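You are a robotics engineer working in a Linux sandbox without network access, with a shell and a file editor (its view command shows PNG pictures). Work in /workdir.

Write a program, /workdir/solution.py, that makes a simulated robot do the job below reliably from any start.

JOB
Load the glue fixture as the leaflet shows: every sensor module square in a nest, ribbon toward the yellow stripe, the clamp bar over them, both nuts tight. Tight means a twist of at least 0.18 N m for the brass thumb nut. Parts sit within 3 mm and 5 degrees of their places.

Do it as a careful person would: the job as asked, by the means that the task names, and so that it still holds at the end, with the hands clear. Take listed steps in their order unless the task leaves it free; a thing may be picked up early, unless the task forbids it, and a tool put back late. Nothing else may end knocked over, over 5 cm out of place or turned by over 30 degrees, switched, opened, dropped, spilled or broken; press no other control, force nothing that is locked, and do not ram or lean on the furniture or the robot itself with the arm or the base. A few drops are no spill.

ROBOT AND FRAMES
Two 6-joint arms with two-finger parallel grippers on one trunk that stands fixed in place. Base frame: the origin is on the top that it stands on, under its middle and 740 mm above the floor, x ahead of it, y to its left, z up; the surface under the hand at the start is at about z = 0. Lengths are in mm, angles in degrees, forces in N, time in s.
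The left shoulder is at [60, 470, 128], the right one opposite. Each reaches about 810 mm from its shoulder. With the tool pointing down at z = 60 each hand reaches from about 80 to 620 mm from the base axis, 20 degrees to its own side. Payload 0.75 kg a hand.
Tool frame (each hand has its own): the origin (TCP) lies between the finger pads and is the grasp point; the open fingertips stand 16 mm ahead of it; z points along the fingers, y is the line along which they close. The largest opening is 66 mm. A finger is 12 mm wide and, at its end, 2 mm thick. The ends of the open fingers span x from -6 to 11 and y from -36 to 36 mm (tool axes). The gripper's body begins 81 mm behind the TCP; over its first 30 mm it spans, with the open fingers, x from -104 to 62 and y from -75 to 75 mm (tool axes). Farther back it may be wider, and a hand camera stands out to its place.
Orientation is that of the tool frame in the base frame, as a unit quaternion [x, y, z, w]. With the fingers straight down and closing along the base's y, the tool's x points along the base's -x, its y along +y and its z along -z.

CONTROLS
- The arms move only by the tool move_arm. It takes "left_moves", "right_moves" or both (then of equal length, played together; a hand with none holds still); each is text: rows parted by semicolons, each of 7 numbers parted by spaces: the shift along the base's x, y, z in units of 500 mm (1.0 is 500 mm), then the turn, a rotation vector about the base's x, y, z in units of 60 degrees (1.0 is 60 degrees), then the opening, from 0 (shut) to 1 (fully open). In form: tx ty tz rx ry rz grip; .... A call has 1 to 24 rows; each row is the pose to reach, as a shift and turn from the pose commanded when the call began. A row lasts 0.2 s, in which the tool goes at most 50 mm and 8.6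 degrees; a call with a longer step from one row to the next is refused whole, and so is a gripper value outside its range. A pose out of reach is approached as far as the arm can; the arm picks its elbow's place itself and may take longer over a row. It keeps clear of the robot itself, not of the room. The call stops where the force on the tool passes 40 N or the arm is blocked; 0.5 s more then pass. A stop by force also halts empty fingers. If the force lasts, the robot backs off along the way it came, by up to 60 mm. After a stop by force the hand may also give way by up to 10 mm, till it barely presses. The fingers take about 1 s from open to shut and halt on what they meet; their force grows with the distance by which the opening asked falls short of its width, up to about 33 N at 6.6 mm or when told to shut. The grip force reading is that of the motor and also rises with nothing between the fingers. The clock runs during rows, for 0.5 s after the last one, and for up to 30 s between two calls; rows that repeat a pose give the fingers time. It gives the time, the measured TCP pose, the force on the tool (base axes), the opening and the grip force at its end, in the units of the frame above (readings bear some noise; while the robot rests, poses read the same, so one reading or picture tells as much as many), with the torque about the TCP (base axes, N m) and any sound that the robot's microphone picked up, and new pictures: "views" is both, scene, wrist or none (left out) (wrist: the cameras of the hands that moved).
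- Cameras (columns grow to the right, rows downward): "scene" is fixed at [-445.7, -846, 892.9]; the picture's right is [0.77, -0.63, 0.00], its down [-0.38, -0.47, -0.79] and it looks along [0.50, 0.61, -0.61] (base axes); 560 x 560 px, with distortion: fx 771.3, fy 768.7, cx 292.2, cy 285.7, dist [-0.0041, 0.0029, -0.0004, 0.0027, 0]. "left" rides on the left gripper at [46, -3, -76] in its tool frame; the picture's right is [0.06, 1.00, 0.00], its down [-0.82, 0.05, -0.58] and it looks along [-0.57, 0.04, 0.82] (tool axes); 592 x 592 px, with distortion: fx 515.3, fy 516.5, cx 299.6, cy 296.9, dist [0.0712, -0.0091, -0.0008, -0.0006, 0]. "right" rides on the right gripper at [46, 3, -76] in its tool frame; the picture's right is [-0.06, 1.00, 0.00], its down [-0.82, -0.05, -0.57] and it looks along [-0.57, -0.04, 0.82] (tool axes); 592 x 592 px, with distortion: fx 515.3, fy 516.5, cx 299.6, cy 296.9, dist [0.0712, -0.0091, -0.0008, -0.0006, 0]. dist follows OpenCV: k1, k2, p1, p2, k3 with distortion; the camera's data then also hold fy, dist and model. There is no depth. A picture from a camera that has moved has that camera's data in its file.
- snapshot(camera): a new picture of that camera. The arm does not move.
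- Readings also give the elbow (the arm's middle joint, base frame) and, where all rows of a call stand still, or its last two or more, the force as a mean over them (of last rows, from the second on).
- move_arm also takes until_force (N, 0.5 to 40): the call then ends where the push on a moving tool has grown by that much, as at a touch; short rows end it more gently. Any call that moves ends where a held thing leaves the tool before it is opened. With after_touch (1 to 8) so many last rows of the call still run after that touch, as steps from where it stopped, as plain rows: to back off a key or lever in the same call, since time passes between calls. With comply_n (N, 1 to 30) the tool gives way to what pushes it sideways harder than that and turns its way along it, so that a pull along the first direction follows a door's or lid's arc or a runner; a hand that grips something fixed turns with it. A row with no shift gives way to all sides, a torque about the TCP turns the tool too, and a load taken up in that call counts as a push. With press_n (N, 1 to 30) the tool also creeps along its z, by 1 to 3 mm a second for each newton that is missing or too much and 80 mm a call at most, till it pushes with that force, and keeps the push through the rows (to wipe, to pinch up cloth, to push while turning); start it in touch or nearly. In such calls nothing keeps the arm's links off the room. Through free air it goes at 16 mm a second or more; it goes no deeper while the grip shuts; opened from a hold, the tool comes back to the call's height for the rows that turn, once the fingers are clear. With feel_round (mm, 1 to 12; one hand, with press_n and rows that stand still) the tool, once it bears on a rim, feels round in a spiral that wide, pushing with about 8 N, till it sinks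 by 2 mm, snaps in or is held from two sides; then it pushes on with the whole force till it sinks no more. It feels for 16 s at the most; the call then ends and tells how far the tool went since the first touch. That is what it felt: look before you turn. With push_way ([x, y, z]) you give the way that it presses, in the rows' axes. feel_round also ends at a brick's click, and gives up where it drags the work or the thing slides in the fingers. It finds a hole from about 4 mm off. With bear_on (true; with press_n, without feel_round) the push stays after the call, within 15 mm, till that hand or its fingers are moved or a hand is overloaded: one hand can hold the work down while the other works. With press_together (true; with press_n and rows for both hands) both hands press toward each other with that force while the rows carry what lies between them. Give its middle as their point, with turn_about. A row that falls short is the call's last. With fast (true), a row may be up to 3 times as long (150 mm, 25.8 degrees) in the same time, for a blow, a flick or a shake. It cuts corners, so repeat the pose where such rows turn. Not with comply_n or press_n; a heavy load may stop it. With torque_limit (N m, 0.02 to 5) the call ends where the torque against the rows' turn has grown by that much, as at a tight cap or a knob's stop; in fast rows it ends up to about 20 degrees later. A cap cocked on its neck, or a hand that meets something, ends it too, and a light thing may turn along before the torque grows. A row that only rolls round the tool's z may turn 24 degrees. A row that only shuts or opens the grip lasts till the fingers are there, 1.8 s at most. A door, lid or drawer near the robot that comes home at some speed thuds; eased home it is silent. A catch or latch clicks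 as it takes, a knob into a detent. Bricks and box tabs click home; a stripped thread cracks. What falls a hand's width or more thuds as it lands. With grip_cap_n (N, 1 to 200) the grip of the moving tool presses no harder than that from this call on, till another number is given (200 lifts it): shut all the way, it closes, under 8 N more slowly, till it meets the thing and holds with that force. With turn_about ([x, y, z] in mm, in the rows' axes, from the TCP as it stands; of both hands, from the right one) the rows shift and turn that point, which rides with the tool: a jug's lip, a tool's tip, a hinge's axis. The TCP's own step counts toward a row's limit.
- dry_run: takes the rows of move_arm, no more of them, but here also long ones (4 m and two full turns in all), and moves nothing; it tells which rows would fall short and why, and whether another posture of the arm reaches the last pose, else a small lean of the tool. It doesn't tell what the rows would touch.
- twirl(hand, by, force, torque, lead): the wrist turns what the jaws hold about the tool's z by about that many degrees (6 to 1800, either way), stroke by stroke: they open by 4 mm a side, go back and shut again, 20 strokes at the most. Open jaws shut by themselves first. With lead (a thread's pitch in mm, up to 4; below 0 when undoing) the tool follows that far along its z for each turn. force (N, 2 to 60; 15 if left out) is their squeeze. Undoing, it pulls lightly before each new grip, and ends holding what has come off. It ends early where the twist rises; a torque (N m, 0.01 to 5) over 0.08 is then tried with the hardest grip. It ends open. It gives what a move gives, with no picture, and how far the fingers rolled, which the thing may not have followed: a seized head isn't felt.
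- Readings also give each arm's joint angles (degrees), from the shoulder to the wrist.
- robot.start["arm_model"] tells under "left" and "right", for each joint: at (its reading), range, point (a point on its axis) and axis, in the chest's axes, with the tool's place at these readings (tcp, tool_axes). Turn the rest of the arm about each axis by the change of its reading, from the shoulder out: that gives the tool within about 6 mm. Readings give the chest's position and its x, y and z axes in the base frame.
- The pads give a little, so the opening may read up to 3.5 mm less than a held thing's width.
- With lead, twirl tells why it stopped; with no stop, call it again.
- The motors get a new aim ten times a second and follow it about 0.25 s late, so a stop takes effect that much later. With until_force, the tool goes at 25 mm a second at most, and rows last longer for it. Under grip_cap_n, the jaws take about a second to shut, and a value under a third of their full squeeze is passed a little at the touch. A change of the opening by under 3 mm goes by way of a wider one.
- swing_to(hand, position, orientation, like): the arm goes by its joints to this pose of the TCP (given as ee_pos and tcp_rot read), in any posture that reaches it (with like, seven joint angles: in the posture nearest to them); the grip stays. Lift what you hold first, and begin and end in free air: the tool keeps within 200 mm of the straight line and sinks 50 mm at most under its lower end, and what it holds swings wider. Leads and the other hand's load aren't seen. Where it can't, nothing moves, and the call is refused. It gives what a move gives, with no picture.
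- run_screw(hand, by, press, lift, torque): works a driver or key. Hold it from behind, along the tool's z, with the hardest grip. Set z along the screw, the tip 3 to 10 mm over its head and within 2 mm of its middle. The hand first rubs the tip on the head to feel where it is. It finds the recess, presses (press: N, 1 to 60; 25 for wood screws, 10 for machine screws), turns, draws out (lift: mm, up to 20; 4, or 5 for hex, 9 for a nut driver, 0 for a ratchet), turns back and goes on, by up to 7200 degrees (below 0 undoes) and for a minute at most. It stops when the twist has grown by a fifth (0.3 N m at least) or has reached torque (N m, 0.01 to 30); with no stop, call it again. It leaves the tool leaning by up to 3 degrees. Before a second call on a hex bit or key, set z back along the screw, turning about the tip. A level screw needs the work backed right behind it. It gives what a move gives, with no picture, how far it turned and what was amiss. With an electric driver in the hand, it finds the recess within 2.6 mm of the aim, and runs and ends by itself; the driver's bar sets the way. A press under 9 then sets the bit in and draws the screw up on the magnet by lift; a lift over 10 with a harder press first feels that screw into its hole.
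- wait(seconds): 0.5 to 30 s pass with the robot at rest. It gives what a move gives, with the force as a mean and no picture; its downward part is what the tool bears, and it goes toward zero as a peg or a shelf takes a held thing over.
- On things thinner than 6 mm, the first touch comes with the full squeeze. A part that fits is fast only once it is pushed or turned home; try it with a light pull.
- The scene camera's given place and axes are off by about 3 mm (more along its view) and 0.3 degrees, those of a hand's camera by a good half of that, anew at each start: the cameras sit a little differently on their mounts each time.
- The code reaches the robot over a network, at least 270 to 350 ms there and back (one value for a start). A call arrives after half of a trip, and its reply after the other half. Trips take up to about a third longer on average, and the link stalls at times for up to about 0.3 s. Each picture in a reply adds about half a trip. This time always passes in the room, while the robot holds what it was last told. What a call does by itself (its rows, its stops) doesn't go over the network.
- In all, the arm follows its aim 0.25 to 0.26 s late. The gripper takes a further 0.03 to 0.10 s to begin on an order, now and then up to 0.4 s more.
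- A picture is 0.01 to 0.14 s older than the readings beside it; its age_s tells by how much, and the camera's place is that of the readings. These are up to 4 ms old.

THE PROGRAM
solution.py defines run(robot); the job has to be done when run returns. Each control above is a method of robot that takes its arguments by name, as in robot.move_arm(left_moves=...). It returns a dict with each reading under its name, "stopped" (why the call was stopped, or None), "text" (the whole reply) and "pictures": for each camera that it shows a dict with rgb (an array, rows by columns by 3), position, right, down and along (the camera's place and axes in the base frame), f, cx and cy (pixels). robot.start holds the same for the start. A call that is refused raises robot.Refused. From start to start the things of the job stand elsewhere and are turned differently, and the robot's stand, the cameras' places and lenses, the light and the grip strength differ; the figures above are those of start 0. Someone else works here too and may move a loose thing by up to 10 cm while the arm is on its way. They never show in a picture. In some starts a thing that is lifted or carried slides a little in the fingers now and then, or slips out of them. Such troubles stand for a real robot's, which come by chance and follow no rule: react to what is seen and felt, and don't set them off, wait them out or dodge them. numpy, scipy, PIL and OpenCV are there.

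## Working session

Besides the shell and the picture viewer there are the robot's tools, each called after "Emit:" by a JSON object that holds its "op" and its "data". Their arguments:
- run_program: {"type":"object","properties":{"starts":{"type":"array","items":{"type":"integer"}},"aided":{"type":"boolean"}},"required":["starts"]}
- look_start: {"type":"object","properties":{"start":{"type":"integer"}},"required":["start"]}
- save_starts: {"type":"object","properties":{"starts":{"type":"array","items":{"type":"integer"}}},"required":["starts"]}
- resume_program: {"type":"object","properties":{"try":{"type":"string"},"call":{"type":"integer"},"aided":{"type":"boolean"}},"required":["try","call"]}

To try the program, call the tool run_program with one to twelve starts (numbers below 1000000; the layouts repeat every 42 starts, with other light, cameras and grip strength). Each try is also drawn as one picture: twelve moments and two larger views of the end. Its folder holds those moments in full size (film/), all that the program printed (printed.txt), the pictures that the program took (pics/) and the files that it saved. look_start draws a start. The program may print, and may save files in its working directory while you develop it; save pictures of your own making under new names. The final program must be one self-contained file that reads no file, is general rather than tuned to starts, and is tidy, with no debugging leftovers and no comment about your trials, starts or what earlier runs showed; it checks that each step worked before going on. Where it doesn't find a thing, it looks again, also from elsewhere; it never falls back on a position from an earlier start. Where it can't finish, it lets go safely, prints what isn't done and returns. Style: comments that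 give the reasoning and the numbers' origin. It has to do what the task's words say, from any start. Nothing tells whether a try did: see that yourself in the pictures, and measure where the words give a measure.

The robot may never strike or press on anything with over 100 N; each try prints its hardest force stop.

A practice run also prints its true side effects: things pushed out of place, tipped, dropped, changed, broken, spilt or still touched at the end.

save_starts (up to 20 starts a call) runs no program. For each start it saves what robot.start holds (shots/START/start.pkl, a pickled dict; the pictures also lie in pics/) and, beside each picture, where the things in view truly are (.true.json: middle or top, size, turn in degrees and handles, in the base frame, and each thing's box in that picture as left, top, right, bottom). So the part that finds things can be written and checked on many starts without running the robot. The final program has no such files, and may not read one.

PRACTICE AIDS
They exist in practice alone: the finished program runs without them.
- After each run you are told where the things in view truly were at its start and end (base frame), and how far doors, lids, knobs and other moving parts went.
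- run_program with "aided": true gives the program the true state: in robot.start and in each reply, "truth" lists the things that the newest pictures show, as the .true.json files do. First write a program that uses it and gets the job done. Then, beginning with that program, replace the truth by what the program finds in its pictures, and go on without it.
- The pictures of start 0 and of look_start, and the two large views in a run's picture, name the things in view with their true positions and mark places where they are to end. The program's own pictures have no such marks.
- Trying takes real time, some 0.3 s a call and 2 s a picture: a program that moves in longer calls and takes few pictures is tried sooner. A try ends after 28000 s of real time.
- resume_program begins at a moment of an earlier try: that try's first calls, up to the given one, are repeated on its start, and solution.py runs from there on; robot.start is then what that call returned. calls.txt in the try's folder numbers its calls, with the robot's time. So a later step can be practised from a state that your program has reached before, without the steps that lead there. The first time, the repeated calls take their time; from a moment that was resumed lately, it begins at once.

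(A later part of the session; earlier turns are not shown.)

```bash
cd /workdir && cat src/10_geometry.py src/20_shapes.py src/25_models.py
```

```text
import copy
import functools

import cv2
import numpy as np
from scipy.optimize import minimize
from scipy.spatial import ConvexHull
from scipy.spatial.transform import Rotation

# ---------------------------------------------------------------- poses
# A pose is a 4x4 matrix; lengths are in mm, angles in degrees.


def pose(position=(0, 0, 0), turn=(0, 0, 0)):
    T = np.eye(4)
    T[:3, :3] = Rotation.from_rotvec(np.array(turn, float), degrees=True).as_matrix()
    T[:3, 3] = position
    return T


def flat(x, y, z=0.0, yaw=0.0):
    return pose((x, y, z), (0, 0, yaw))


def moved(T, x=0.0, y=0.0, z=0.0):
    return pose((x, y, z)) @ T


def inv(T):
    return np.linalg.inv(T)


def apply(T, points):
    return np.asarray(points, float) @ T[:3, :3].T + T[:3, 3]


def turn_of(T):
    return Rotation.from_matrix(T[:3, :3]).as_rotvec(degrees=True)


def yaw_of(T):
    return np.degrees(np.arctan2(T[1, 0], T[0, 0]))


def tilt_of(T):
    return np.degrees(np.arccos(np.clip(T[2, 2], -1, 1)))


def level(T):
    return flat(*T[:3, 3], yaw_of(T))


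def wrap(angle):
    return (angle + 180) % 360 - 180


def norm(v):
    return float(np.linalg.norm(v))


def unit(v):
    return v / (np.linalg.norm(v, axis=-1, keepdims=True) + 1e-12)


# ---------------------------------------------------------------- pictures


class Picture:
    """One picture with its lens; `pose` is the camera's place as the robot gives it."""

    def __init__(self, data):
        self.rgb = np.asarray(data["rgb"])
        self.image = cv2.GaussianBlur(self.rgb.astype(np.float32), (0, 0), 0.7)
        self.palette = LOG_COLOUR
        self.height, self.width = self.rgb.shape[:2]
        self.f = float(data["f"])
        self.K = np.array([[self.f, 0, data["cx"]], [0, data.get("fy", self.f), data["cy"]], [0, 0, 1]])
        self.dist = np.array(data.get("dist", np.zeros(5)), float)
        u, _, v = np.linalg.svd(np.array([data["right"], data["down"], data["along"]], float).T)
        self.pose = np.eye(4)
        self.pose[:3, :3] = u @ v
        self.pose[:3, 3] = data["position"]

    def project(self, points):
        """Pixels of points in the camera's frame; points far outside the view stay far outside."""
        z = np.maximum(points[..., 2], 1e-3)
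        x, y = points[..., 0] / z, points[..., 1] / z
        r = np.minimum(x * x + y * y, 1.5)
        k1, k2, p1, p2, k3 = self.dist
        g = 1 + r * (k1 + r * (k2 + r * k3))
        xc, yc = np.clip(x, -1, 1), np.clip(y, -1, 1)
        u = x * g + 2 * p1 * xc * yc + p2 * (r + 2 * xc * xc)
        v = y * g + p1 * (r + 2 * yc * yc) + 2 * p2 * xc * yc
        return np.stack([self.K[0, 0] * u + self.K[0, 2], self.K[1, 1] * v + self.K[1, 2]], -1)

    def rays(self, pixels):
        pixels = np.ascontiguousarray(pixels, float).reshape(-1, 1, 2)
        n = cv2.undistortPoints(pixels, self.K, self.dist).reshape(-1, 2)
        return unit(np.c_[n, np.ones(len(n))])

    def inside(self, pixels, margin=2):
        u, v = pixels[..., 0], pixels[..., 1]
        return (u >= margin) & (v >= margin) & (u <= self.width - 1 - margin) & (v <= self.height - 1 - margin)

    def sample(self, pixels, image=None):
        """Colours at a 2-D array of pixel places."""
        pixels = np.clip(pixels, -5, 5000).astype(np.float32)
        return cv2.remap(self.image if image is None else image, pixels[..., 0], pixels[..., 1],
                         cv2.INTER_LINEAR, borderMode=cv2.BORDER_REPLICATE)


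# ---------------------------------------------------------------- shapes
# Colours under neutral light. Only the ratios between them are used, so brightness and colour cast drop out.
COLOURS = {
    "table": (92, 122, 106), "steel": (160, 160, 160), "steel side": (105, 105, 105), "mat": (52, 52, 54),
    "rim": (180, 130, 48), "stripe": (190, 162, 36), "housing": (165, 160, 155), "board": (32, 80, 52),
    "chip": (48, 48, 48), "lens": (52, 50, 44), "plug": (45, 105, 185), "ribbon": (120, 105, 55),
    "brass": (140, 108, 40), "bar": (56, 56, 62), "bar side": (34, 36, 38), "finger": (34, 36, 35),
    "tray": (60, 90, 135), "paper": (200, 195, 180),
}
MATERIAL = {name: k for k, name in enumerate(COLOURS)}
LOG_COLOUR = np.log(np.array(list(COLOURS.values()), float))


def box(x0, x1, y0, y1, z0, z1):
    return [(x, y, z) for x in (x0, x1) for y in (y0, y1) for z in (z0, z1)]


def lathe(x, y, profile, sides=20):
    """A convex round body about an upright axis; the profile lists (radius, height)."""
    a = np.arange(sides) * 2 * np.pi / sides
    grow = 2 / (1 + np.cos(np.pi / sides))  # so the polygon has the circle's mean radius
    return [(x + grow * r * c, y + grow * r * s, z) for r, z in profile for c, s in zip(np.cos(a), np.sin(a))]


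class Shape:
    """A thing as a union of convex pieces, each of one material, given as (material, corner points)."""

    def __init__(self, pieces):
        planes, edges, spheres = [], [], []
        for k, (_, points) in enumerate(pieces):
            points = np.array(points, float)
            hull = ConvexHull(points)
            faces = hull.equations
            planes.append(np.unique(faces.round(6) + 0.0, axis=0))
            for i, others in enumerate(hull.neighbors):
                for corner, j in enumerate(others):
                    if i < j and faces[i, :3] @ faces[j, :3] < 0.9999:
                        a, b = points[np.delete(hull.simplices[i], corner)]
                        edges.append(np.r_[a, b, faces[i], faces[j], k])
            middle = (points.min(0) + points.max(0)) / 2
            spheres.append(np.r_[middle, np.linalg.norm(points - middle, axis=1).max()])
        self.planes, self.edges, self.spheres = planes, np.array(edges), np.array(spheres)
        self.material = np.array([MATERIAL[name] for name, _ in pieces])
        self.corners = np.vstack([points for _, points in pieces])

    def cast(self, T, rays):
        """For rays from the camera (T: the thing's pose there): the distance to the first piece met, and that piece."""
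        eye, rays = inv(T)[:3, 3], rays @ T[:3, :3]
        depth, piece = np.full(len(rays), np.inf), np.full(len(rays), -1)
        offset = self.spheres[:, :3] - eye
        near = (offset ** 2).sum(1)[:, None] - (offset @ rays.T) ** 2 < self.spheres[:, 3:] ** 2
        for k in np.flatnonzero(near.any(1)):
            ids = np.flatnonzero(near[k])
            planes = self.planes[k]
            slope = planes[:, :3] @ rays[ids].T
            slope[np.abs(slope) < 1e-9] = 1e-9
            reach = -(planes[:, :3] @ eye + planes[:, 3])[:, None] / slope
            enter = np.where(slope < 0, reach, -np.inf).max(0)
            hit = (enter < np.where(slope > 0, reach, np.inf).min(0)) & (enter > 0) & (enter < depth[ids])
            depth[ids[hit]], piece[ids[hit]] = enter[hit], k
        return depth, piece

    def gap(self, T, balls, limit):
        """The least distance, up to `limit`, between the shape at pose T and balls given as (x, y, z, radius)."""
        centres, radii = apply(inv(T), balls[:, :3]), balls[:, 3]
        rough = np.linalg.norm(centres[:, None] - self.spheres[:, :3], axis=2) - self.spheres[:, 3] - radii[:, None]
        for k in np.flatnonzero(rough.min(0) < limit):
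            planes = self.planes[k]
            outside = (centres @ planes[:, :3].T + planes[:, 3]).max(1) - radii
            limit = min(limit, np.maximum(outside, rough[:, k]).min())
        return limit


def cast(things, rays):
    """Distance and material along each ray in a list of (shape, pose in the camera); the table lies behind all."""
    depth, material = np.full(len(rays), np.inf), np.full(len(rays), MATERIAL["table"])
    for shape, T in things:
        d, piece = shape.cast(T, rays)
        nearer = d < depth
        depth[nearer], material[nearer] = d[nearer], shape.material[piece[nearer]]
    return depth, material


# The dimensions below were measured from camera pictures of the parts, to about 0.2 mm.
# Fixture frame: origin under the plate's middle, x toward the yellow stripe, y along the row of nests.
NEST_YS, NEST_FLOOR, RIM_TOP = (75, 25, -25, -75), 16.0, 20.3
STUD_YS, COLLAR_TOP, STUD_TOP = (118, -118), 28.0, 44.0
BAR_THICK, NUT_WIDTH = 8.0, 25.5


def fixture_shape():
    pieces = [("steel side", box(-47.4, 47.4, -137.3, 137.3, 0, 11.3)),
              ("steel", box(-47.4, 47.4, -137.3, 137.3, 11.3, 12.1)),
              ("mat", box(-24.85, 24.85, -99.85, 99.85, 12.1, NEST_FLOOR)),
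              ("stripe", box(29.1, 44.9, -99.85, 99.85, 12.1, 12.3))]
    # A rim's section (outward, up): a low wall with a flared lead-in.
    section = [(0, NEST_FLOOR), (0, 18.7), (1.9, RIM_TOP), (2.87, 19.45), (2, NEST_FLOOR)]
    for y in NEST_YS:
        for s in (-1, 1):
            pieces.append(("rim", [(s * (17.8 + o), y + e * 14.4, z) for o, z in section for e in (-1, 1)]))
            pieces.append(("rim", [(e * 20.5, y + s * (11.8 + o), z) for o, z in section for e in (-1, 1)]))
    for y in STUD_YS:
        pieces += [("steel side", lathe(0, y, [(7.9, 12.1), (7.9, COLLAR_TOP - 0.6)])),
                   ("steel", lathe(0, y, [(7.9, COLLAR_TOP - 0.6), (7.3, COLLAR_TOP)])),
                   ("steel", lathe(0, y, [(3, COLLAR_TOP), (3, STUD_TOP - 0.7), (2.3, STUD_TOP)], 12))]
    return Shape(pieces)


def module_shape():
    """Origin under the middle, x toward the ribbon: a seated module has the fixture's axes."""
    def ring(a, b, z):
        return [(i * x, j * y, z) for x, y in ((a, b - 0.6), (a - 0.6, b)) for i in (-1, 1) for j in (-1, 1)]
    return Shape([("board", box(-16.9, 16.9, -10.9, 10.9, 0, 2.9)),
                  ("housing", ring(16.25, 10.15, 2.9) + ring(16.25, 10.15, 10.8) + ring(15.75, 9.65, 11.3)),
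                  ("board", box(-15.2, -5.6, -9, -0.75, 11.3, 11.6)),
                  ("housing", lathe(3.5, 0, [(8.1, 11.3), (8.1, 16.4)])),
                  ("lens", lathe(3.5, 0, [(7.3, 16.4), (5, 17.5)])),
                  ("lens", lathe(3.5, 0, [(5, 17.5), (5, 25.6)])),
                  ("chip", box(12.35, 15.9, -1, 6.8, 11.3, 12.3)),
                  ("plug", box(13.35, 14.9, 0.4, 5.5, 12.3, 13.5)),
                  ("ribbon", [(x + t, y, z) for x, z in ((13, 13.5), (10, 27)) for t in (0, 0.5) for y in (1, 4.6)])])


def bar_shape():
    """Origin under the middle, x toward the yellow edge: the fitted bar has the fixture's axes."""
    ys = [-129.8] + [y + s * 9.8 for y in NEST_YS[::-1] for s in (-1, 1)] + [129.8]
    pieces = [("stripe", box(18.2, 22.9, -100, 100, BAR_THICK, BAR_THICK + 0.1))]
    for material, z0, z1 in (("bar side", 0, BAR_THICK - 0.3), ("bar", BAR_THICK - 0.3, BAR_THICK)):
        pieces += [(material, box(-22.9, -5.9, -129.8, 129.8, z0, z1)),
                   (material, box(17.1, 22.9, -129.8, 129.8, z0, z1))]
        pieces += [(material, box(-5.9, 17.1, a, b, z0, z1)) for a, b in zip(ys[::2], ys[1::2])]
    pieces += [("bar side", lathe(0, y, [(3.6, BAR_THICK), (3.6, BAR_THICK + 0.05)], 12)) for y in STUD_YS]
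    return Shape(pieces)


def nut_shape():
    """Origin under the boss that the knurled disc stands on."""
    return Shape([("brass", lathe(0, 0, [(7, 0), (7, 5)], 12)),
                  ("brass", lathe(0, 0, [(12, 5), (12.75, 5.7), (12.75, 14.3), (12, 15)], 24))])


def leaflet_shape():
    """An A3 card that leans back by 27 degrees; origin under the middle of its lower edge, x toward its back."""
    return Shape([("paper", [(x, y, z) for x, z in ((0, 0), (135, 265), (193, 0)) for y in (-210, 210)])])


def stand_shape():
    """The robot's own trunk (foot, block and backward leaning pole) and the bases of its arms, in the base frame."""
    pieces = [lathe(0, 0, [(48, 0), (48, 45)], 12), lathe(0, 0, [(34, 45), (34, 105)], 12),
              lathe(0, 0, [(24, 105)], 12) + lathe(-135, 0, [(24, 500)], 12)]
    for y in (470, -470):
        pieces += [lathe(60, y, [(105, 0), (105, 18)], 12), lathe(60, y, [(72, 18), (56, 80), (56, 150)], 12)]
    return Shape([("finger", points) for points in pieces])


TIP_Z, TIP_X = 15.7, 3.5  # the middle of the fingertips' edge, in the tool's frame


def finger_shape(opening):
    section = [(8.5, 0, TIP_Z), (-1.5, 0, TIP_Z), (8.5, 1.6, TIP_Z), (-1.5, 1.6, TIP_Z),
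               (-24.8, 6.3, -50), (22, 6.3, -50), (23, 25, -50), (-24.8, 25, -50)]
    return Shape([("finger", [(x, s * (opening / 2 + y), z) for x, y, z in section]) for s in (-1, 1)])


@functools.lru_cache(64)
def hand_balls(opening):
    """The hand as balls (x, y, z, radius) in the tool's frame: points on the fingers, closest near their tips."""
    balls = [(TIP_X - 5 * t + a * (5 + 18.5 * t), s * (opening / 2 + y), TIP_Z - 65.7 * t, 0)
             for t in np.linspace(0, 1, 11) ** 1.7 for y in (6.3 * t, 1.6 + 23.4 * t)
             for a in np.linspace(-1, 1, 5) for s in (-1, 1)]
    for s in (-1, 1):  # the fingers' carriages and their rail
        balls += [(0, s * (opening / 2 + 20), -76, 26), (0, s * 24, -105, 36), (0, s * 20, -145, 34)]
    # The housing that stands out on one side, the camera on the other, and the wrist.
    return np.array(balls + [(-80, 0, -110, 32), (-50, 0, -115, 28), (46, 0, -88, 18), (0, 0, -200, 42)])
```

```bash
cd /workdir && cat src/30_fitting.py src/35_kinematics.py
```

```text
# ---------------------------------------------------------------- fitting a shape to a picture


class Outline:
    """The points where a shape at pose T (in the camera) should show a change of colour in the picture."""

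    def __init__(self, picture, shape, T, others=(), spacing=4.0):
        e, eye = shape.edges, np.r_[inv(T)[:3, 3], 1]
        e = e[(e[:, 6:10] @ eye > 0) != (e[:, 10:14] @ eye > 0)]  # one face seen, the other not
        a, b = apply(T, e[:, :3]), apply(T, e[:, 3:6])
        length = np.linalg.norm(unit(a) - unit(b), axis=1) * picture.f
        count = np.where(length > 1, np.ceil(length / spacing), 0).astype(int)
        ids = np.repeat(np.arange(len(e)), count)
        share = (np.arange(len(ids)) - np.repeat(np.cumsum(count) - count, count) + 0.5) / count[ids]
        e = e[ids]
        points = e[:, :3] + share[:, None] * (e[:, 3:6] - e[:, :3])
        seen = apply(T, points)
        keep = (seen[:, 2] > 20) & picture.inside(picture.project(seen), 3)
        e, points, seen = e[keep], points[keep], seen[keep]
        pixels, piece = picture.project(seen), e[:, 14].astype(int)
        along = unit(picture.project(apply(T, points + 0.1 * unit(e[:, 3:6] - e[:, :3]))) - pixels)
        normal = np.c_[along[:, 1], -along[:, 0]]
        middle = picture.project(apply(T, points + 0.1 * unit(shape.spheres[piece, :3] - points)))
        normal *= -np.sign(((middle - pixels) * normal).sum(1))[:, None]  # outward from the piece
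        keep = np.zeros(len(points), bool)
        contrast = np.zeros((len(points), 3))
        if len(points):
            # Keep a point only if its piece is in sight just inside it and something else shows just outside.
            rays = picture.rays(np.vstack([pixels - 1.2 * normal, pixels + 1.2 * normal]))
            inner, outer = cast([(shape, T), *others], rays)[1].reshape(2, -1)
            depth = cast([(shape, T), *others], picture.rays(pixels + 0.3 * normal))[0]
            contrast = picture.palette[outer] - picture.palette[inner]
            keep = ((inner == shape.material[piece]) & (depth > np.linalg.norm(seen, axis=1) - 0.8)
                    & (np.linalg.norm(contrast, axis=1) > 0.25))
        self.points, self.pixels, self.normal = points[keep], pixels[keep], normal[keep]
        self.contrast, self.piece = contrast[keep], piece[keep]

    def __len__(self):
        return len(self.points)

    def response(self, picture, steps):
        """How well the picture shows each point's change of colour at these steps along its normal (about 0 to 1)."""
        along = np.c_[self.normal[:, 1], -self.normal[:, 0]]
        places = self.pixels[:, None] + self.normal[:, None] * np.r_[steps[0] - 1, steps, steps[-1] + 1][:, None]
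        colour = sum(picture.sample(places + k * along[:, None]) for k in (-1, 0, 1)) / 3
        level = cv2.blur(colour, (7, 1)) + 8
        change = colour[:, 2:] - colour[:, :-2]
        way = unit(self.contrast)[:, None]
        relative = change / level[:, 1:-1]
        fitting = (relative * way).sum(2)
        fitting -= 0.5 * np.linalg.norm(relative - fitting[..., None] * way, axis=2)
        # The peak's place is read from the plain change, which unlike the relative one is not drawn to the dark side.
        return fitting / (0.5 * np.linalg.norm(self.contrast, axis=1)[:, None]), (change * way).sum(2)

    def search(self, picture, reach):
        """The offset along each normal to the best matching edge, and that match's weight."""
        steps = np.arange(-reach - 1, reach + 2.0)
        match, change = self.response(picture, steps)
        peak = (change[:, 1:-1] >= change[:, :-2]) & (change[:, 1:-1] > change[:, 2:])
        worth = np.clip(match[:, 1:-1], 0, 0.7) * peak * np.exp(-0.5 * (steps[1:-1] / (0.8 * reach)) ** 2)
        rows, k = np.arange(len(self)), worth.argmax(1) + 1
        before, at, after = change[rows, k - 1], change[rows, k], change[rows, k + 1]
        offset = steps[k] + np.clip(0.5 * (before - after) / np.minimum(before - 2 * at + after, -1e-6), -0.5, 0.5)
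        return offset, np.clip((match[rows, k] - 0.08) / 0.35, 0, 1) * (worth.max(1) > 0)


class Fit:
    """A fitted pose T in the camera, the share of the outline found there, and the pose's covariance."""

    other_way_up = False

    def __init__(self, T, share=0.0, count=0, covariance=None):
        self.T, self.share, self.count = T, share, count
        self.worth = share * np.sqrt(count)
        self.covariance = np.eye(6) * 1e4 if covariance is None else covariance


def fit(picture, shape, T, others=(), prior=None, spread=(30, 30, 30, 10, 10, 10), reaches=(10, 7, 5, 3, 3, 2)):
    """Moves a shape from T till its outline lies on the picture's edges.

    `spread` tells how far (mm, degrees, in the shape's own axes) it may lie from the pose `prior`.
    """
    prior = T if prior is None else prior
    pull = np.diag(1 / np.square(np.array(spread, float)))
    for reach in reaches:
        line = Outline(picture, shape, T, others)
        if len(line) < 12:
            return Fit(T)
        offset, weight = line.search(picture, reach)
        goal = ((line.pixels + line.normal * offset[:, None]) * line.normal).sum(1)

        def across(U):
            return (picture.project(apply(U, line.points)) * line.normal).sum(1)

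        for scale in (reach, 0.6 * reach, 0.4 * reach):
            now = across(T)
            J = np.stack([across(T @ pose(d[:3], d[3:])) - now for d in 0.01 * np.eye(6)], 1) / 0.01
            miss = goal - now
            # Neighbouring points err alike, so each counts as a measurement good to 1.5 px only.
            w = weight / (1 + (miss / max(scale, 0.8)) ** 2) ** 2 / 1.5 ** 2
            away = inv(prior) @ T
            information = J.T @ (J * w[:, None]) + pull
            step = np.linalg.solve(information, J.T @ (w * miss) - pull @ np.r_[away[:3, 3], turn_of(away)])
            T = T @ pose(step[:3], step[3:])
    # The shapes are good to 0.5 mm, which from close by is more than the edges' 1.5 px.
    found = (weight > 0.25) & (np.abs(goal - across(T)) < np.maximum(1.5, 0.5 * picture.f / apply(T, line.points)[:, 2]))
    return Fit(T, found.mean(), int(found.sum()), np.linalg.inv(information))


def rings(*circles):
    """Edges, as pairs of points, round level circles given as (radii by turns, height, number of corners)."""
    edges = []
    for radii, z, count in circles:
        a, r = np.arange(count + 1) * 2 * np.pi / count, np.resize(radii, count + 1)
        points = np.c_[r * np.cos(a), r * np.sin(a), np.full(count + 1, z)]
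        edges.append(np.stack([points[:-1], points[1:]], 1))
    return np.vstack(edges)


# The nut's sharp edges: the bore's mouth and three rims with 24 teeth each; and the boss's end if it lies upside down.
TEETH = rings((3.35, 15, 16), ((12.3, 11.7), 15, 48), ((13, 12.35), 14.3, 48), ((13, 12.35), 5.7, 48))
BOSS = rings((7, 20, 24))
OVER = pose((0, 0, 20), (180, 0, 0))  # turns a nut over, its disc staying where it is


def fit_teeth(picture, T, rough):
    """The pose of a nut seen from close by, `rough` mm about T. It mirrors its surroundings, so any edge counts.

    The share tells how far the best pose stands out from the others: about 1 for a nut, under 0.7 for none.
    """
    over = inv(T)[2, 3] < 10
    T = T @ OVER if over else T  # the face in sight is taken for the top
    middles, eye = TEETH.mean(1), inv(T)[:3, 3]
    teeth = TEETH[(middles[:, 2] > 10) | (((eye - middles) * unit(middles * (1, 1, 0))).sum(1) > 15)]
    top, sight = T @ pose((0, 0, 15)), unit(eye - (0, 0, 15))
    slopes = [cv2.Sobel(picture.image, -1, dx, 1 - dx) / 8 for dx in (1, 0)]

    def varied(x):
        """x holds shifts in the top's plane and along the line of sight, and a turn; each unit is about a pixel."""
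        return top @ pose(0.2 * np.r_[x[:2], 0] + x[2] * sight, x[3:]) @ pose((0, 0, -15))

    def strength(x, shifts=np.zeros((1, 2)), edges=teeth, summary=np.mean):
        a, b = np.moveaxis(picture.project(apply(varied(x), edges)), 1, 0)
        places = np.stack([a + t * (b - a) for t in (0.2, 0.5, 0.8)]).reshape(1, -1, 2) + shifts[:, None]
        gx, gy = (picture.sample(places, slope).reshape(len(shifts), 3, -1, 3).mean(1) for slope in slopes)
        along = unit(b - a)
        return summary(np.sqrt(np.linalg.norm(gx * along[:, 1:] - gy * along[:, :1], axis=2)), 1)

    def grid(half, step):
        line = np.arange(-half, half + step, step) * picture.f / top[2, 3]
        return np.stack(np.meshgrid(line, line), -1).reshape(-1, 2)

    shifts = grid(rough, 0.3)
    starts = [np.array([0, 0, depth, 0, 0, yaw]) for depth in np.linspace(-rough, rough, 3) * 0.7 for yaw in range(0, 15, 3)]
    coarse = np.array([strength(x, shifts) for x in starts])
    found = []
    for k in np.argsort(-coarse.max(1))[:3]:
        ray = inv(top)[:3, :3] @ picture.rays(picture.project(top[:3, 3]) + shifts[coarse[k].argmax()])[0]
        start = starts[k] + np.r_[(inv(top)[:2, 3] - ray[:2] * inv(top)[2, 3] / ray[2]) / 0.2, 0, 0, 0, 0]
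        simplex = start + 1.5 * np.vstack([np.zeros(6), np.eye(6)])
        found.append(minimize(lambda x: -strength(x)[0], start, method="Nelder-Mead",
                              options={"initial_simplex": simplex, "xatol": 0.1, "fatol": 1e-3}))
    best = min(found, key=lambda result: result.fun)
    U = varied(best.x) @ flat(0, 0, 0, -yaw_of(inv(T) @ varied(best.x)))
    seen = Fit(U @ OVER if over else U, -0.55 * (best.fun / np.median(strength(best.x, grid(6, 1))) + 1), len(teeth))
    # Where the boss's edge would be, a plain top shows a fifth of the teeth's strength, and a boss over half of it.
    seen.other_way_up = (strength(best.x, edges=BOSS, summary=np.median)[0] > -0.35 * best.fun) != over
    return seen


# ---------------------------------------------------------------- kinematics
# Joints: waist, shoulder, elbow, forearm roll, wrist pitch, wrist roll. Lengths and ranges are those of
# robot.start["arm_model"]. `side` is +1 for the left arm and -1 for the right, its mirror image.
SHOULDER = np.array([60.0, 470.0, 128.0])
UPPER_ARM, FOREARM, HAND = (59.55, 0.0, 300.0), 300.0, 200.0
JOINT_LOW = np.array([-175, -104, 2, -175, -105, -175.0])
JOINT_HIGH = np.array([175, 70, 178, 175, 126, 175.0])
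DOWN = pose(turn=(0, 180, 0))  # fingers down, closing along y, the camera on the -x side
FLANGE = pose(turn=(0, 90, 0))  # from the wrist's axes to the tool's


def about(axis, angle, shift=(0, 0, 0)):
    c, s = np.cos(np.radians(angle)), np.sin(np.radians(angle))
    i, j = (axis + 1) % 3, (axis + 2) % 3
    T = np.eye(4)
    T[i, i], T[i, j], T[j, i], T[j, j] = c, -s, s, c
    T[:3, 3] = shift
    return T


def elbow_frame(side, q):
    return about(2, -side * q[0], SHOULDER * (1, side, 1)) @ about(1, q[1]) @ about(1, q[2] - 90, UPPER_ARM)


def forward(side, q):
    wrist = about(0, -side * q[3], (FOREARM, 0, 0)) @ about(1, q[4]) @ about(0, -side * q[5])
    return elbow_frame(side, q) @ wrist @ about(1, 90, (HAND, 0, 0))


def inverse(side, T):
    """The joint angles (elbow up, wrist bent down) for a tool pose, or None where the arm is too short."""
    x, y, z = T[:3, 3] - HAND * T[:3, 2] - SHOULDER * (1, side, 1)
    upper, bend = norm(UPPER_ARM), np.degrees(np.arctan2(UPPER_ARM[0], UPPER_ARM[2]))
    cosine = (x * x + y * y + z * z - upper ** 2 - FOREARM ** 2) / (2 * upper * FOREARM)
    if abs(cosine) >= 1:
        return None
    fold = np.arccos(cosine)
    lean = np.arctan2(np.hypot(x, y), z) - np.arctan2(FOREARM * np.sin(fold), upper + FOREARM * cosine)
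    q = [-side * np.degrees(np.arctan2(y, x)), np.degrees(lean) - bend, np.degrees(fold) + bend]
    R = elbow_frame(side, q)[:3, :3].T @ T[:3, :3] @ FLANGE[:3, :3].T
    a, b, c = np.degrees([np.arctan2(R[1, 0], -R[2, 0]), np.arccos(np.clip(R[0, 0], -1, 1)),
                          np.arctan2(R[0, 1], R[0, 2])])
    return np.array(q + [-side * a, b, -side * c])


def outward_of(side, T):
    """The level line from the arm's shoulder to a pose."""
    return (T[:3, 3] - SHOULDER * (1, side, 1)) * (1, 1, 0)


def difference(A, B):
    """Shift and turn, in base axes, from pose B to pose A."""
    return np.r_[A[:3, 3] - B[:3, 3], turn_of(A @ inv(B))]


def jacobian(side, q, frame=np.eye(4)):
    """How a frame on the tool shifts and turns per degree of each joint."""
    here = forward(side, q) @ frame
    return np.stack([difference(forward(side, q + step) @ frame, here) / 0.01 for step in 0.01 * np.eye(6)], 1)


def reach(side, T, margin=6.0):
    """As inverse, but None also where a joint would come within `margin` degrees of its end or the elbow of straight."""
    q = inverse(side, T)
    fine = q is not None and (q > JOINT_LOW + margin).all() and (q < JOINT_HIGH - margin).all()
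    return q if fine and q[2] > 22 + 2 * margin and q[4] > 5 else None
```

```bash
cd /workdir && cat src/40_arm.py src/45_views.py
```

```text
# ---------------------------------------------------------------- arms
FULL_OPENING = 66.0
ROW_SHIFT, ROW_TURN = 36.0, 6.5  # three quarters of what a row may do
SLOW = 0.06  # the pace of fine moves, 2 mm a row: a jerk would scatter the joints over their dead bands


class Trouble(Exception):
    """A step did not work; the caller looks again and tries anew."""


MISHAPS = (Trouble, ValueError, cv2.error)  # the latter two come from a fit to a picture that shows next to nothing


def sag(q):
    """By how many degrees the arm's weight bends each joint. This and `friction` are fitted to their lag in free air."""
    upper, fore = np.sin(np.radians([q[1] + 11, q[1] + q[2]]))  # the links' levers
    return np.array([0, 0.94 * upper + 0.6 * fore, 0.45 * fore, 0, 0, 0])


def friction(q):
    """Half of each joint's dead band, which widens with its load; a tenth is left off, so that moves end short."""
    return 0.9 * (np.array([0.17, 0.16, 0.26, 0.12, 0.1, 0.13]) + np.array([0, 0.57, 0.29, 0, 0, 0]) * np.abs(sag(q)))


def rows_between(A, B):
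    d = difference(B, A)
    return max(norm(d[:3]) / ROW_SHIFT, norm(d[3:]) / ROW_TURN)


def subdivided(path, step):
    """The joint angles along a path after its first point, no joint changing by more than `step` at a time."""
    return [a + t * (b - a) for a, b in zip(path, path[1:])
            for t in np.linspace(0, 1, int(np.abs(b - a).max() / step) + 2)[1:]]


class Arm:
    """One arm. `joints` and `tool` tell where it truly is: its readings plus the offsets found with the camera."""

    def __init__(self, robot, name):
        self.robot, self.name, self.side = robot, name, 1 if name == "left" else -1
        self.offsets = np.zeros(6)
        self.lead = np.zeros(6)  # how far the command stands ahead of the joints, their sag left aside
        self.push = np.zeros(6)  # the part of that lead which presses on something
        self.facing = DOWN  # the commanded orientation: the sum of all turns since the start, when it is straight down
        self.opening = FULL_OPENING
        self.load = None  # the thing in the fingers, with its pose in the tool's frame
        self.gripped = 0.0  # the opening with which they took it
        self.bench = np.array(COLOURS["table"], float)
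        self.note(robot.start)
        # The camera sits a little differently on its mount than it is given, so find the fingers in its picture.
        picture = Picture(robot.start["pictures"][name])
        given = inv(forward(self.side, self.read)) @ picture.pose
        fingers = fit(picture, finger_shape(self.width), inv(given), spread=(2, 2, 2, 0.2, 0.2, 0.2),
                      reaches=(25, 15, 8, 4, 3, 2))
        self.mount = inv(fingers.T) if fingers.share > 0.4 else given

    def note(self, reply):
        # The third of the seven angles is a dummy. They are rounded to 0.1 degree; the tool's place is finer.
        q = np.delete(reply[self.name + "_joint angles"], 2)
        rest = reply[self.name + "_ee_pos"] - forward(self.side, q)[:3, 3]
        self.read, self.width = q + np.linalg.pinv(jacobian(self.side, q)[:3]) @ rest, reply[self.name + "_width"]
        self.force = np.array(reply[self.name + "_wrist_force"])
        self.torque = -forward(self.side, q)[:3, 2] @ reply[self.name + "_moment"]  # against a clockwise turn
        return reply

    @property
    def joints(self):
        return self.read + self.offsets

    @property
    def tool(self):
        return forward(self.side, self.joints)

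    @property
    def twist(self):
        """The last joint's angle, counted clockwise."""
        return -self.side * self.read[5]

    @property
    def aim(self):
        """Where the tool would go if what it presses on gave way."""
        return forward(self.side, self.joints + self.push)

    def rows(self, moves):
        rows = np.c_[np.array(moves) / np.repeat((500, 60), 3), np.full(len(moves), self.opening / FULL_OPENING)]
        return {self.name + "_moves": ";".join(" ".join(f"{v:.5f}" for v in row) for row in rows)}

    def moves(self, commands):
        """Joint commands (as read, the lead included) as shifts and turns from the last command."""
        origin, *poses = [forward(self.side, q - sag(q)) for q in [self.read + self.lead, *commands]]
        return [difference(T, origin) for T in poses]

    def allowed(self, T):
        """Asks the robot, which keeps a margin of its own from the arm's base, whether it would go to a pose near it."""
        outward = unit(outward_of(self.side, T))
        ends = [inverse(self.side, moved(T, *(out * outward + (0, 0, up)))) for out, up in ((130, 80), (-3, -3))]
        if any(q is None for q in ends):
            return False
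        path = np.vstack([np.linspace(self.joints, ends[0], 12), np.linspace(*ends, 8)]) - self.offsets
        short = self.robot.dry_run(**self.rows(self.moves(path))).get(self.name + " hand would fall short") or ""
        return str(len(path)) not in short.split("(")[0].replace(",", " ").split()

    def play(self, moves, **options):
        """Sends rows of shifts and turns. A stop puts the command where the tool is, so the sag becomes a lead."""
        try:
            reply = self.note(self.robot.move_arm(**self.rows(moves), **options))
        except self.robot.Refused as refusal:
            raise Trouble(f"the {self.name} arm refused a move ({refusal})") from None
        self.facing = pose(turn=moves[-1][3:]) @ self.facing
        stopped = reply["stopped"] or "out of reach" in reply["text"] and "out of reach"
        if stopped:
            self.facing, self.lead, self.push = forward(self.side, self.read), sag(self.read), np.zeros(6)
            if "torque_limit" not in options or "torque" not in stopped:
                raise Trouble(f"the {self.name} arm was stopped ({stopped})")
        return reply

    def send(self, commands, **options):
        reply = self.play(self.moves(commands), **options)
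        self.lead = commands[-1] - self.read
        return reply

    def check_load(self):
        """A module that slides out of the tips is caught by its lens, which only the opening shows."""
        if self.load and abs(self.width - self.gripped) > 3:
            self.gripped = self.width
            raise Trouble(f"the {self.load.kind.name} has slipped in the fingers")

    def roll(self, angle, step=20, **options):
        """Turns the last joint alone, clockwise as seen from behind, and tells whether a twist stopped it.

        The axis is the commanded one: about the sagging tool's own axis the other joints would have to move too.
        """
        calls = int(abs(angle) / step / 23) + 1
        for _ in range(calls):
            turns, before = np.linspace(0, angle / calls, int(abs(angle) / calls / step) + 2)[1:], self.read
            if self.play([np.r_[0, 0, 0, turn * self.facing[:3, 2]] for turn in turns], **options)["stopped"]:
                return True
            self.lead[:5] += (before - self.read)[:5]
        return False

    def relax(self):
        """Takes the command back to the joints. Nothing moves, but the arm neither presses nor creeps any more."""
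        self.send([self.read + share * self.lead for share in (0.67, 0.33, 0)])
        self.lead, self.push = np.zeros((2, 6))

    def follow(self, path, touching=False, pace=1.0):
        """Moves through true joint angles, each joint's command leading by its friction.

        In touch, the way that was not gone is kept as the push. In free air it is forgotten, so that the next move
        corrects it.
        """
        before, commands, last, way = self.read, [self.read + self.lead], self.joints + self.push, np.zeros(6)
        for q in subdivided([last, *path], 2.0):
            moving = np.abs(q - last) > np.maximum(0.05, friction(q) / 5)
            way, last = np.where(moving, np.sign(q - last), way), np.where(moving, q, last)
            commands.append(q - self.offsets + np.where(way, way * friction(q), self.lead - self.push))
        poses = [forward(self.side, q) for q in commands]
        length = np.cumsum([0] + [rows_between(a, b) + 1e-6 for a, b in zip(poses, poses[1:])]) / pace
        # Start and end gently: a row covers a third of the usual way, the next two thirds.
        count = int(np.ceil(length[-1] + 2 * min(length[-1], 1)))
        steps = np.minimum(np.minimum(np.arange(1, count + 1), np.arange(count, 0, -1)), 3)
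        marks = np.cumsum(steps) / steps.sum() * length[-1]
        commands = np.array([np.interp(marks, length, column) for column in np.transpose(commands)]).T
        for part in np.array_split(commands, np.ceil(count / 22)):
            self.send(part)
            self.check_load()
        if self.force[2] > 26 or norm(self.force[:2]) > 28:  # friction and a light push read up to 21 N
            self.relax()
            raise Trouble(f"the {self.name} hand has met something")
        self.push = (path[-1] - self.joints) * touching
        # A joint that has slid stands at the edge of its dead band, wherever it has come to rest.
        band, slid = friction(self.read), way * (self.read - before) > 0.15
        self.lead = self.push + np.where(slid, way * band, np.clip(self.lead - self.push, -band, band))

    def line(self, T):
        """The joint angles along the straight way to a tool pose."""
        here = self.aim
        d = difference(T, here)
        count = int(3 * rows_between(here, T)) + 1
        path = [reach(self.side, pose(here[:3, 3] + t * d[:3], t * d[3:]) @ pose(turn=turn_of(here)), 0)
                for t in np.arange(1, count + 1) / count]
        if any(q is None for q in path):
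            raise Trouble(f"the {self.name} arm cannot go straight to {T[:3, 3].round()}")
        return path

    def move(self, T, **options):
        self.follow(self.line(T), **options)

    def settle(self, T):
        """Comes to a pose from above, so that the shoulder, which has by far the most friction, need not turn back."""
        for k in range(5):
            miss = difference(T, self.tool)
            aside = k < 2 and (norm(miss[:2]) > 2.5 or norm(miss[3:]) > 1.5)
            if aside or not -8 < miss[2] < 1.5:
                self.move(moved(T, z=4), pace=2 * SLOW)
            elif miss[2] < -1.2:
                self.move(moved(self.tool, z=miss[2] + 0.3), pace=SLOW)
        self.nudge(T)

    def nudge(self, T, touching=False):
        """Takes out a small miss sideways and in yaw with the wrist alone; the waist slips in steps of over 1 mm."""
        tips, wanted = pose((0, 0, TIP_Z)), [0, 1, 5]
        if not touching:
            self.relax()
        force = self.force
        for _ in range(1 if touching else 4):
            miss = difference(T @ tips, self.tool @ tips)[wanted]
            # Open fingers have room to spare. A force that grows means that the tips are standing on something.
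            if norm(miss * (1, 1, 2)) < (0.35 if self.load else 0.9) or norm(self.force - force) > 8:
                break
            step = np.linalg.solve(jacobian(self.side, self.joints, tips)[wanted, 3:], miss)
            self.follow([self.joints + self.push + np.r_[0, 0, 0, step]], touching, SLOW / 2)

    def hold(self, **options):
        """One row that stands still."""
        before = self.read
        reply = self.send([self.read + self.lead], **options)
        self.push = (self.push + before - self.read) * self.push.any()
        return reply

    def set_opening(self, opening):
        self.opening = float(np.clip(opening, 0, FULL_OPENING))
        self.hold()

    def look(self):
        return View(self, self.hold(views="wrist")["pictures"][self.name])


# ---------------------------------------------------------------- finding things by their colours
LIGHT, DARK, YELLOW, BLUE, GREEN, DEEP_GREEN = range(6)


def ramp(x, zero, one):
    return np.clip((x - zero) / (one - zero), 0, 1)


class View(Picture):
    """A hand camera's picture. Its place follows the arm's offsets, also those found after it was taken."""

    def __init__(self, arm, data):
        super().__init__(data)
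        self.arm, self.read = arm, arm.read
        self.fingers = (finger_shape(arm.width), inv(arm.mount))
        # The green bench top gives the white balance. Its excess of green is the same in warm and in cold light.
        r, g, b = np.moveaxis(np.log(self.image + 4), 2, 0)
        bench = (np.abs(2 * g - r - b - 0.39) < 0.13) & (np.abs(r - b) < 0.45) & (g > np.log(60))
        if bench.mean() > 0.08:
            arm.bench = np.median(self.image[bench], axis=0)
        r, g, b = np.moveaxis(np.log(self.image * (COLOURS["table"] / arm.bench) + 4), 2, 0)
        level = np.exp((r + g + b) / 3) / np.mean(COLOURS["table"])
        yellow, blue = ramp(r - b, 0.15, 0.35) * ramp(level, 0.35, 0.5), ramp(b - r, 0.3, 0.45)
        dark = ramp(level, 0.85, 0.65) * np.maximum(ramp(g - r, 0.2, 0.12), ramp(level, 0.55, 0.4))
        green = ramp(g - r, 0.1, 0.18) * (1 - blue) * (1 - dark)
        light = ramp(level, 0.75, 0.95) * (1 - np.maximum(np.maximum(yellow, blue), green))
        kinds = light, dark * (1 - yellow) * (1 - blue), yellow, blue, green, ramp(g - np.maximum(r, b), 0.25, 0.4)
        self.kinds = [(255 * kind).astype(np.uint8) for kind in kinds]
        grid = np.stack(np.meshgrid(np.arange(2, self.width, 4), np.arange(2, self.height, 4)), -1)
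        covered = np.isfinite(cast([self.fingers], self.rays(grid))[0]).reshape(grid.shape[:2])
        covered = cv2.dilate(covered.astype(np.uint8), np.ones((3, 3)))
        self.clear = 1 - cv2.resize(covered, (self.width, self.height)).astype(np.float32)

    def hues(self):
        """This view with its hues stressed over its brightness, which misleads where brass glints or a shadow falls."""
        def stressed(colours):
            logs = np.log(colours + 6)
            return 2 * logs - 1.55 * logs.mean(-1, keepdims=True) + 2.5

        view = copy.copy(self)
        view.image = np.exp(stressed(self.image * (COLOURS["table"] / self.arm.bench))).astype(np.float32)
        view.palette = stressed(np.exp(self.palette))
        return view

    def camera_at(self, offsets):
        return forward(self.arm.side, self.read + offsets) @ self.arm.mount

    @property
    def camera(self):
        return self.camera_at(self.arm.offsets)

    def pixels(self, points):
        return self.project(apply(inv(self.camera), points))

    def on_table(self, pixels):
        """The x and y at which the rays of these pixels meet the table."""
        eye, rays = self.camera[:3, 3], self.rays(pixels) @ self.camera[:3, :3].T
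        return eye[:2] - eye[2] * rays[:, :2] / np.minimum(rays[:, 2:], -1e-3)

    def from_above(self, corner, size, cell, z):
        """The kinds of colour and the visible part of a level patch at height z, as maps indexed [x, y]."""
        x, y = np.meshgrid(*(corner[k] + cell * np.arange(size[k]) for k in (0, 1)), indexing="ij")
        pixels = self.pixels(np.dstack([x, y, np.full_like(x, z)]))
        seen = self.sample(pixels, self.clear) * self.inside(pixels).astype(np.float32)
        return np.dstack([self.sample(pixels, kind) * seen / 255 for kind in self.kinds]), seen


def rect(x, y, half_x, half_y, middle_x=0):
    return (np.abs(x - middle_x) < half_x) & (np.abs(y) < half_y)


# A pattern lists regions of a thing's top view as (kind of colour, whether it should be there, region).
def fixture_pattern(x, y):
    return [(LIGHT, True, rect(x, y, 46, 136) & ~rect(x, y, 38, 101, 12)), (DARK, True, rect(x, y, 24, 99)),
            (YELLOW, True, rect(x, y, 8, 99, 37)), (LIGHT, False, rect(x, y, 62, 152) & ~rect(x, y, 51, 141))]


def module_pattern(x, y):
    lens = np.hypot(x, y) < 8
    return [(LIGHT, True, rect(x, y, 16, 10) & ~lens), (DARK, True, lens),
            (LIGHT, False, rect(x, y, 24, 18) & ~rect(x, y, 18, 12))]


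def flank_pattern(x, y):
    """A module that lies on its side shows its housing as a light strip."""
    return [(LIGHT, True, rect(x, y, 14, 3)), (LIGHT, False, rect(x, y, 26, 16) & ~rect(x, y, 19, 8))]


def underside_pattern(x, y):
    """A module that lies on its head shows its circuit board."""
    return [(DEEP_GREEN, True, rect(x, y, 13, 6)), (DEEP_GREEN, False, rect(x, y, 26, 19) & ~rect(x, y, 20, 13))]


def bar_pattern(x, y):
    return [(DARK, True, rect(x, y, 22, 129) & ~rect(x, y, 16, 100, 9)), (YELLOW, True, rect(x, y, 3, 100, 20.3)),
            (DARK, False, rect(x, y, 36, 143) & ~rect(x, y, 27, 134))]


def nut_pattern(x, y):
    r = np.hypot(x, y)
    return [(YELLOW, True, (r > 4) & (r < 12)), (YELLOW, False, (r > 17) & (r < 22))]


def tray_pattern(x, y):
    return [(BLUE, True, rect(x, y, 43, 98)), (BLUE, False, rect(x, y, 58, 113) & ~rect(x, y, 47, 102))]


def leaflet_pattern(x, y):
    """Only the foot of the card, since its upper part lies elsewhere in each view."""
    return [(LIGHT, True, rect(x, y, 15, 205, 17)), (GREEN, True, rect(x, y, 15, 205, -17)),
            (GREEN, True, rect(x, y, 12, 240, 10) & (np.abs(y) > 214))]


class Kind:
    """A kind of thing: its shape and its pattern, which lies at height `top` and is sought on a grid of `cell` mm."""

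    def __init__(self, name, shape, pattern=None, top=0, cell=5, yaws=()):
        self.name, self.shape, self.top, self.cell, self.yaws = name, shape, top, cell, yaws
        self.radius = np.hypot(*shape.corners[:, :2].T).max()
        self.low, self.high = shape.corners.min(0), shape.corners.max(0)
        line = cell * np.arange(-(self.radius + 20) // cell + 1, (self.radius + 20) // cell + 1)
        x, y = np.meshgrid(line, line, indexing="ij")
        self.masks = [[(kind, there, (mask / mask.sum()).astype(np.float32))
                       for kind, there, mask in pattern(x * c + y * s, y * c - x * s)]
                      for c, s in zip(np.cos(np.radians(yaws)), np.sin(np.radians(yaws)))]

    def lying(self, T, tip):
        """The pose of such a thing at the place of T, but tipped by this turn, with its lowest corner at that height."""
        corners = apply(pose(turn=tip), self.shape.corners)
        return T @ pose(np.r_[-(corners.min(0) + corners.max(0))[:2] / 2, -corners[:, 2].min()], tip)

    def spot(self, views, most, least=0.1):
        """The poses on the table in which the pattern matches best, the best first."""
        corners = np.vstack([view.on_table([(u, v) for u in (0, view.width) for v in (0, view.height)]) for view in views])
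        low, high = np.clip((corners.min(0) - self.radius / 2, corners.max(0) + self.radius / 2), *BENCH)
        size = ((high - low) // self.cell).astype(int) + 1
        kinds, seen = map(sum, zip(*(view.from_above(low, size, self.cell, self.top) for view in views)))
        kinds, seen = kinds / np.maximum(seen, 1e-3)[..., None], np.minimum(seen, 1)
        best, yaw = np.zeros((2, *seen.shape))
        for angle, regions in zip(self.yaws, self.masks):
            # What no view shows counts as a poor match, but not as a contradiction.
            score = np.prod([0.3 + cv2.filter2D(((kinds[..., kind] if there else 1 - kinds[..., kind]) - 0.3) * seen,
                                                -1, mask, borderType=cv2.BORDER_CONSTANT)
                             for kind, there, mask in regions], axis=0)
            best, yaw = np.maximum(score, best), np.where(score > best, angle, yaw)
        found = []
        while len(found) < most and best.max() > least:
            i, j = np.unravel_index(best.argmax(), best.shape)
            found.append(flat(*(low + self.cell * np.array([i, j])), 0, yaw[i, j]))
            cv2.circle(best, (int(j), int(i)), int(max(20, self.radius / 2) / self.cell), 0, -1)
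        return found


BENCH = np.array([[-150.0, -750.0], [650.0, 750.0]])  # all that a hand can reach
FIXTURE = Kind("fixture", fixture_shape(), fixture_pattern, 14, 5, np.arange(0, 360, 5))
MODULE = Kind("sensor module", module_shape(), module_pattern, 12, 2, np.arange(0, 180, 15))
FALLEN = [Kind("fallen module", MODULE.shape, pattern, 16, 2, MODULE.yaws) for pattern in (underside_pattern, flank_pattern)]
BAR = Kind("clamp bar", bar_shape(), bar_pattern, 8, 3, np.arange(0, 360, 3))
NUT = Kind("thumb nut", nut_shape(), nut_pattern, 13, 2, np.zeros(1))
TRAY = Kind("tray", Shape([("tray", box(-45, 45, -100, 100, 0, 8))]), tray_pattern, 8, 3, np.arange(0, 180, 3))
LEAFLET = Kind("leaflet", leaflet_shape(), leaflet_pattern, 0, 4, np.arange(-90, 90, 2))
STAND = Kind("robot's stand", stand_shape())

# How much each kind of colour (light, dark, yellow, blue, green, deep green) speaks for a module's or nut's material.
EVIDENCE = np.zeros((len(COLOURS) + 1, 6), np.float32)
EVIDENCE[[MATERIAL[name] for name in ("housing", "lens", "board", "plug", "brass")]] = [
    (1, -0.3, -1, -1, -1, 0), (-0.7, 0.7, 0, -1, -1, 0), (-0.7, 0.2, 0, -1, 0.2, 0.5), (0, 0, 0, 4, 0, 0),
    (-0.7, -0.3, 1, -1, -1, 0)]


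def match(view, kind, T, tips, slide=12, half=34):
    """Draws a part near T as this view would show it, tipped and turned every way, and slides each drawing to match.

    Returns (evidence, share of the evidence possible, pose), the best first.
    """
    middle, z = T[:2, 3], T[2, 3] + kind.top
    kinds, _ = view.from_above(middle - half - slide, [2 * (half + slide) + 1] * 2, 1, z)
    x, y = np.meshgrid(*(m + np.arange(-half, half + 1) for m in middle), indexing="ij")
    eye = inv(view.camera)
    rays = unit(apply(eye, np.c_[x.ravel(), y.ravel(), np.full(x.size, z)]))
    found = []
    for U in (kind.lying(level(T) @ flat(0, 0, 0, yaw), tip) for tip in tips for yaw in range(0, 360, 10)):
        piece = kind.shape.cast(eye @ U, rays)[1].reshape(x.shape)
        drawn = EVIDENCE[np.where(piece < 0, -1, kind.shape.material[piece])]
        score = sum(cv2.matchTemplate(kinds[..., k].copy(), drawn[..., k].copy(), cv2.TM_CCORR) for k in range(6))
        shift = np.array(np.unravel_index(score.argmax(), score.shape)) - slide
        found.append((score.max(), score.max() / max(drawn.max(2).sum(), 1), moved(U, *shift)))
    return sorted(found, key=lambda entry: -entry[0])
```

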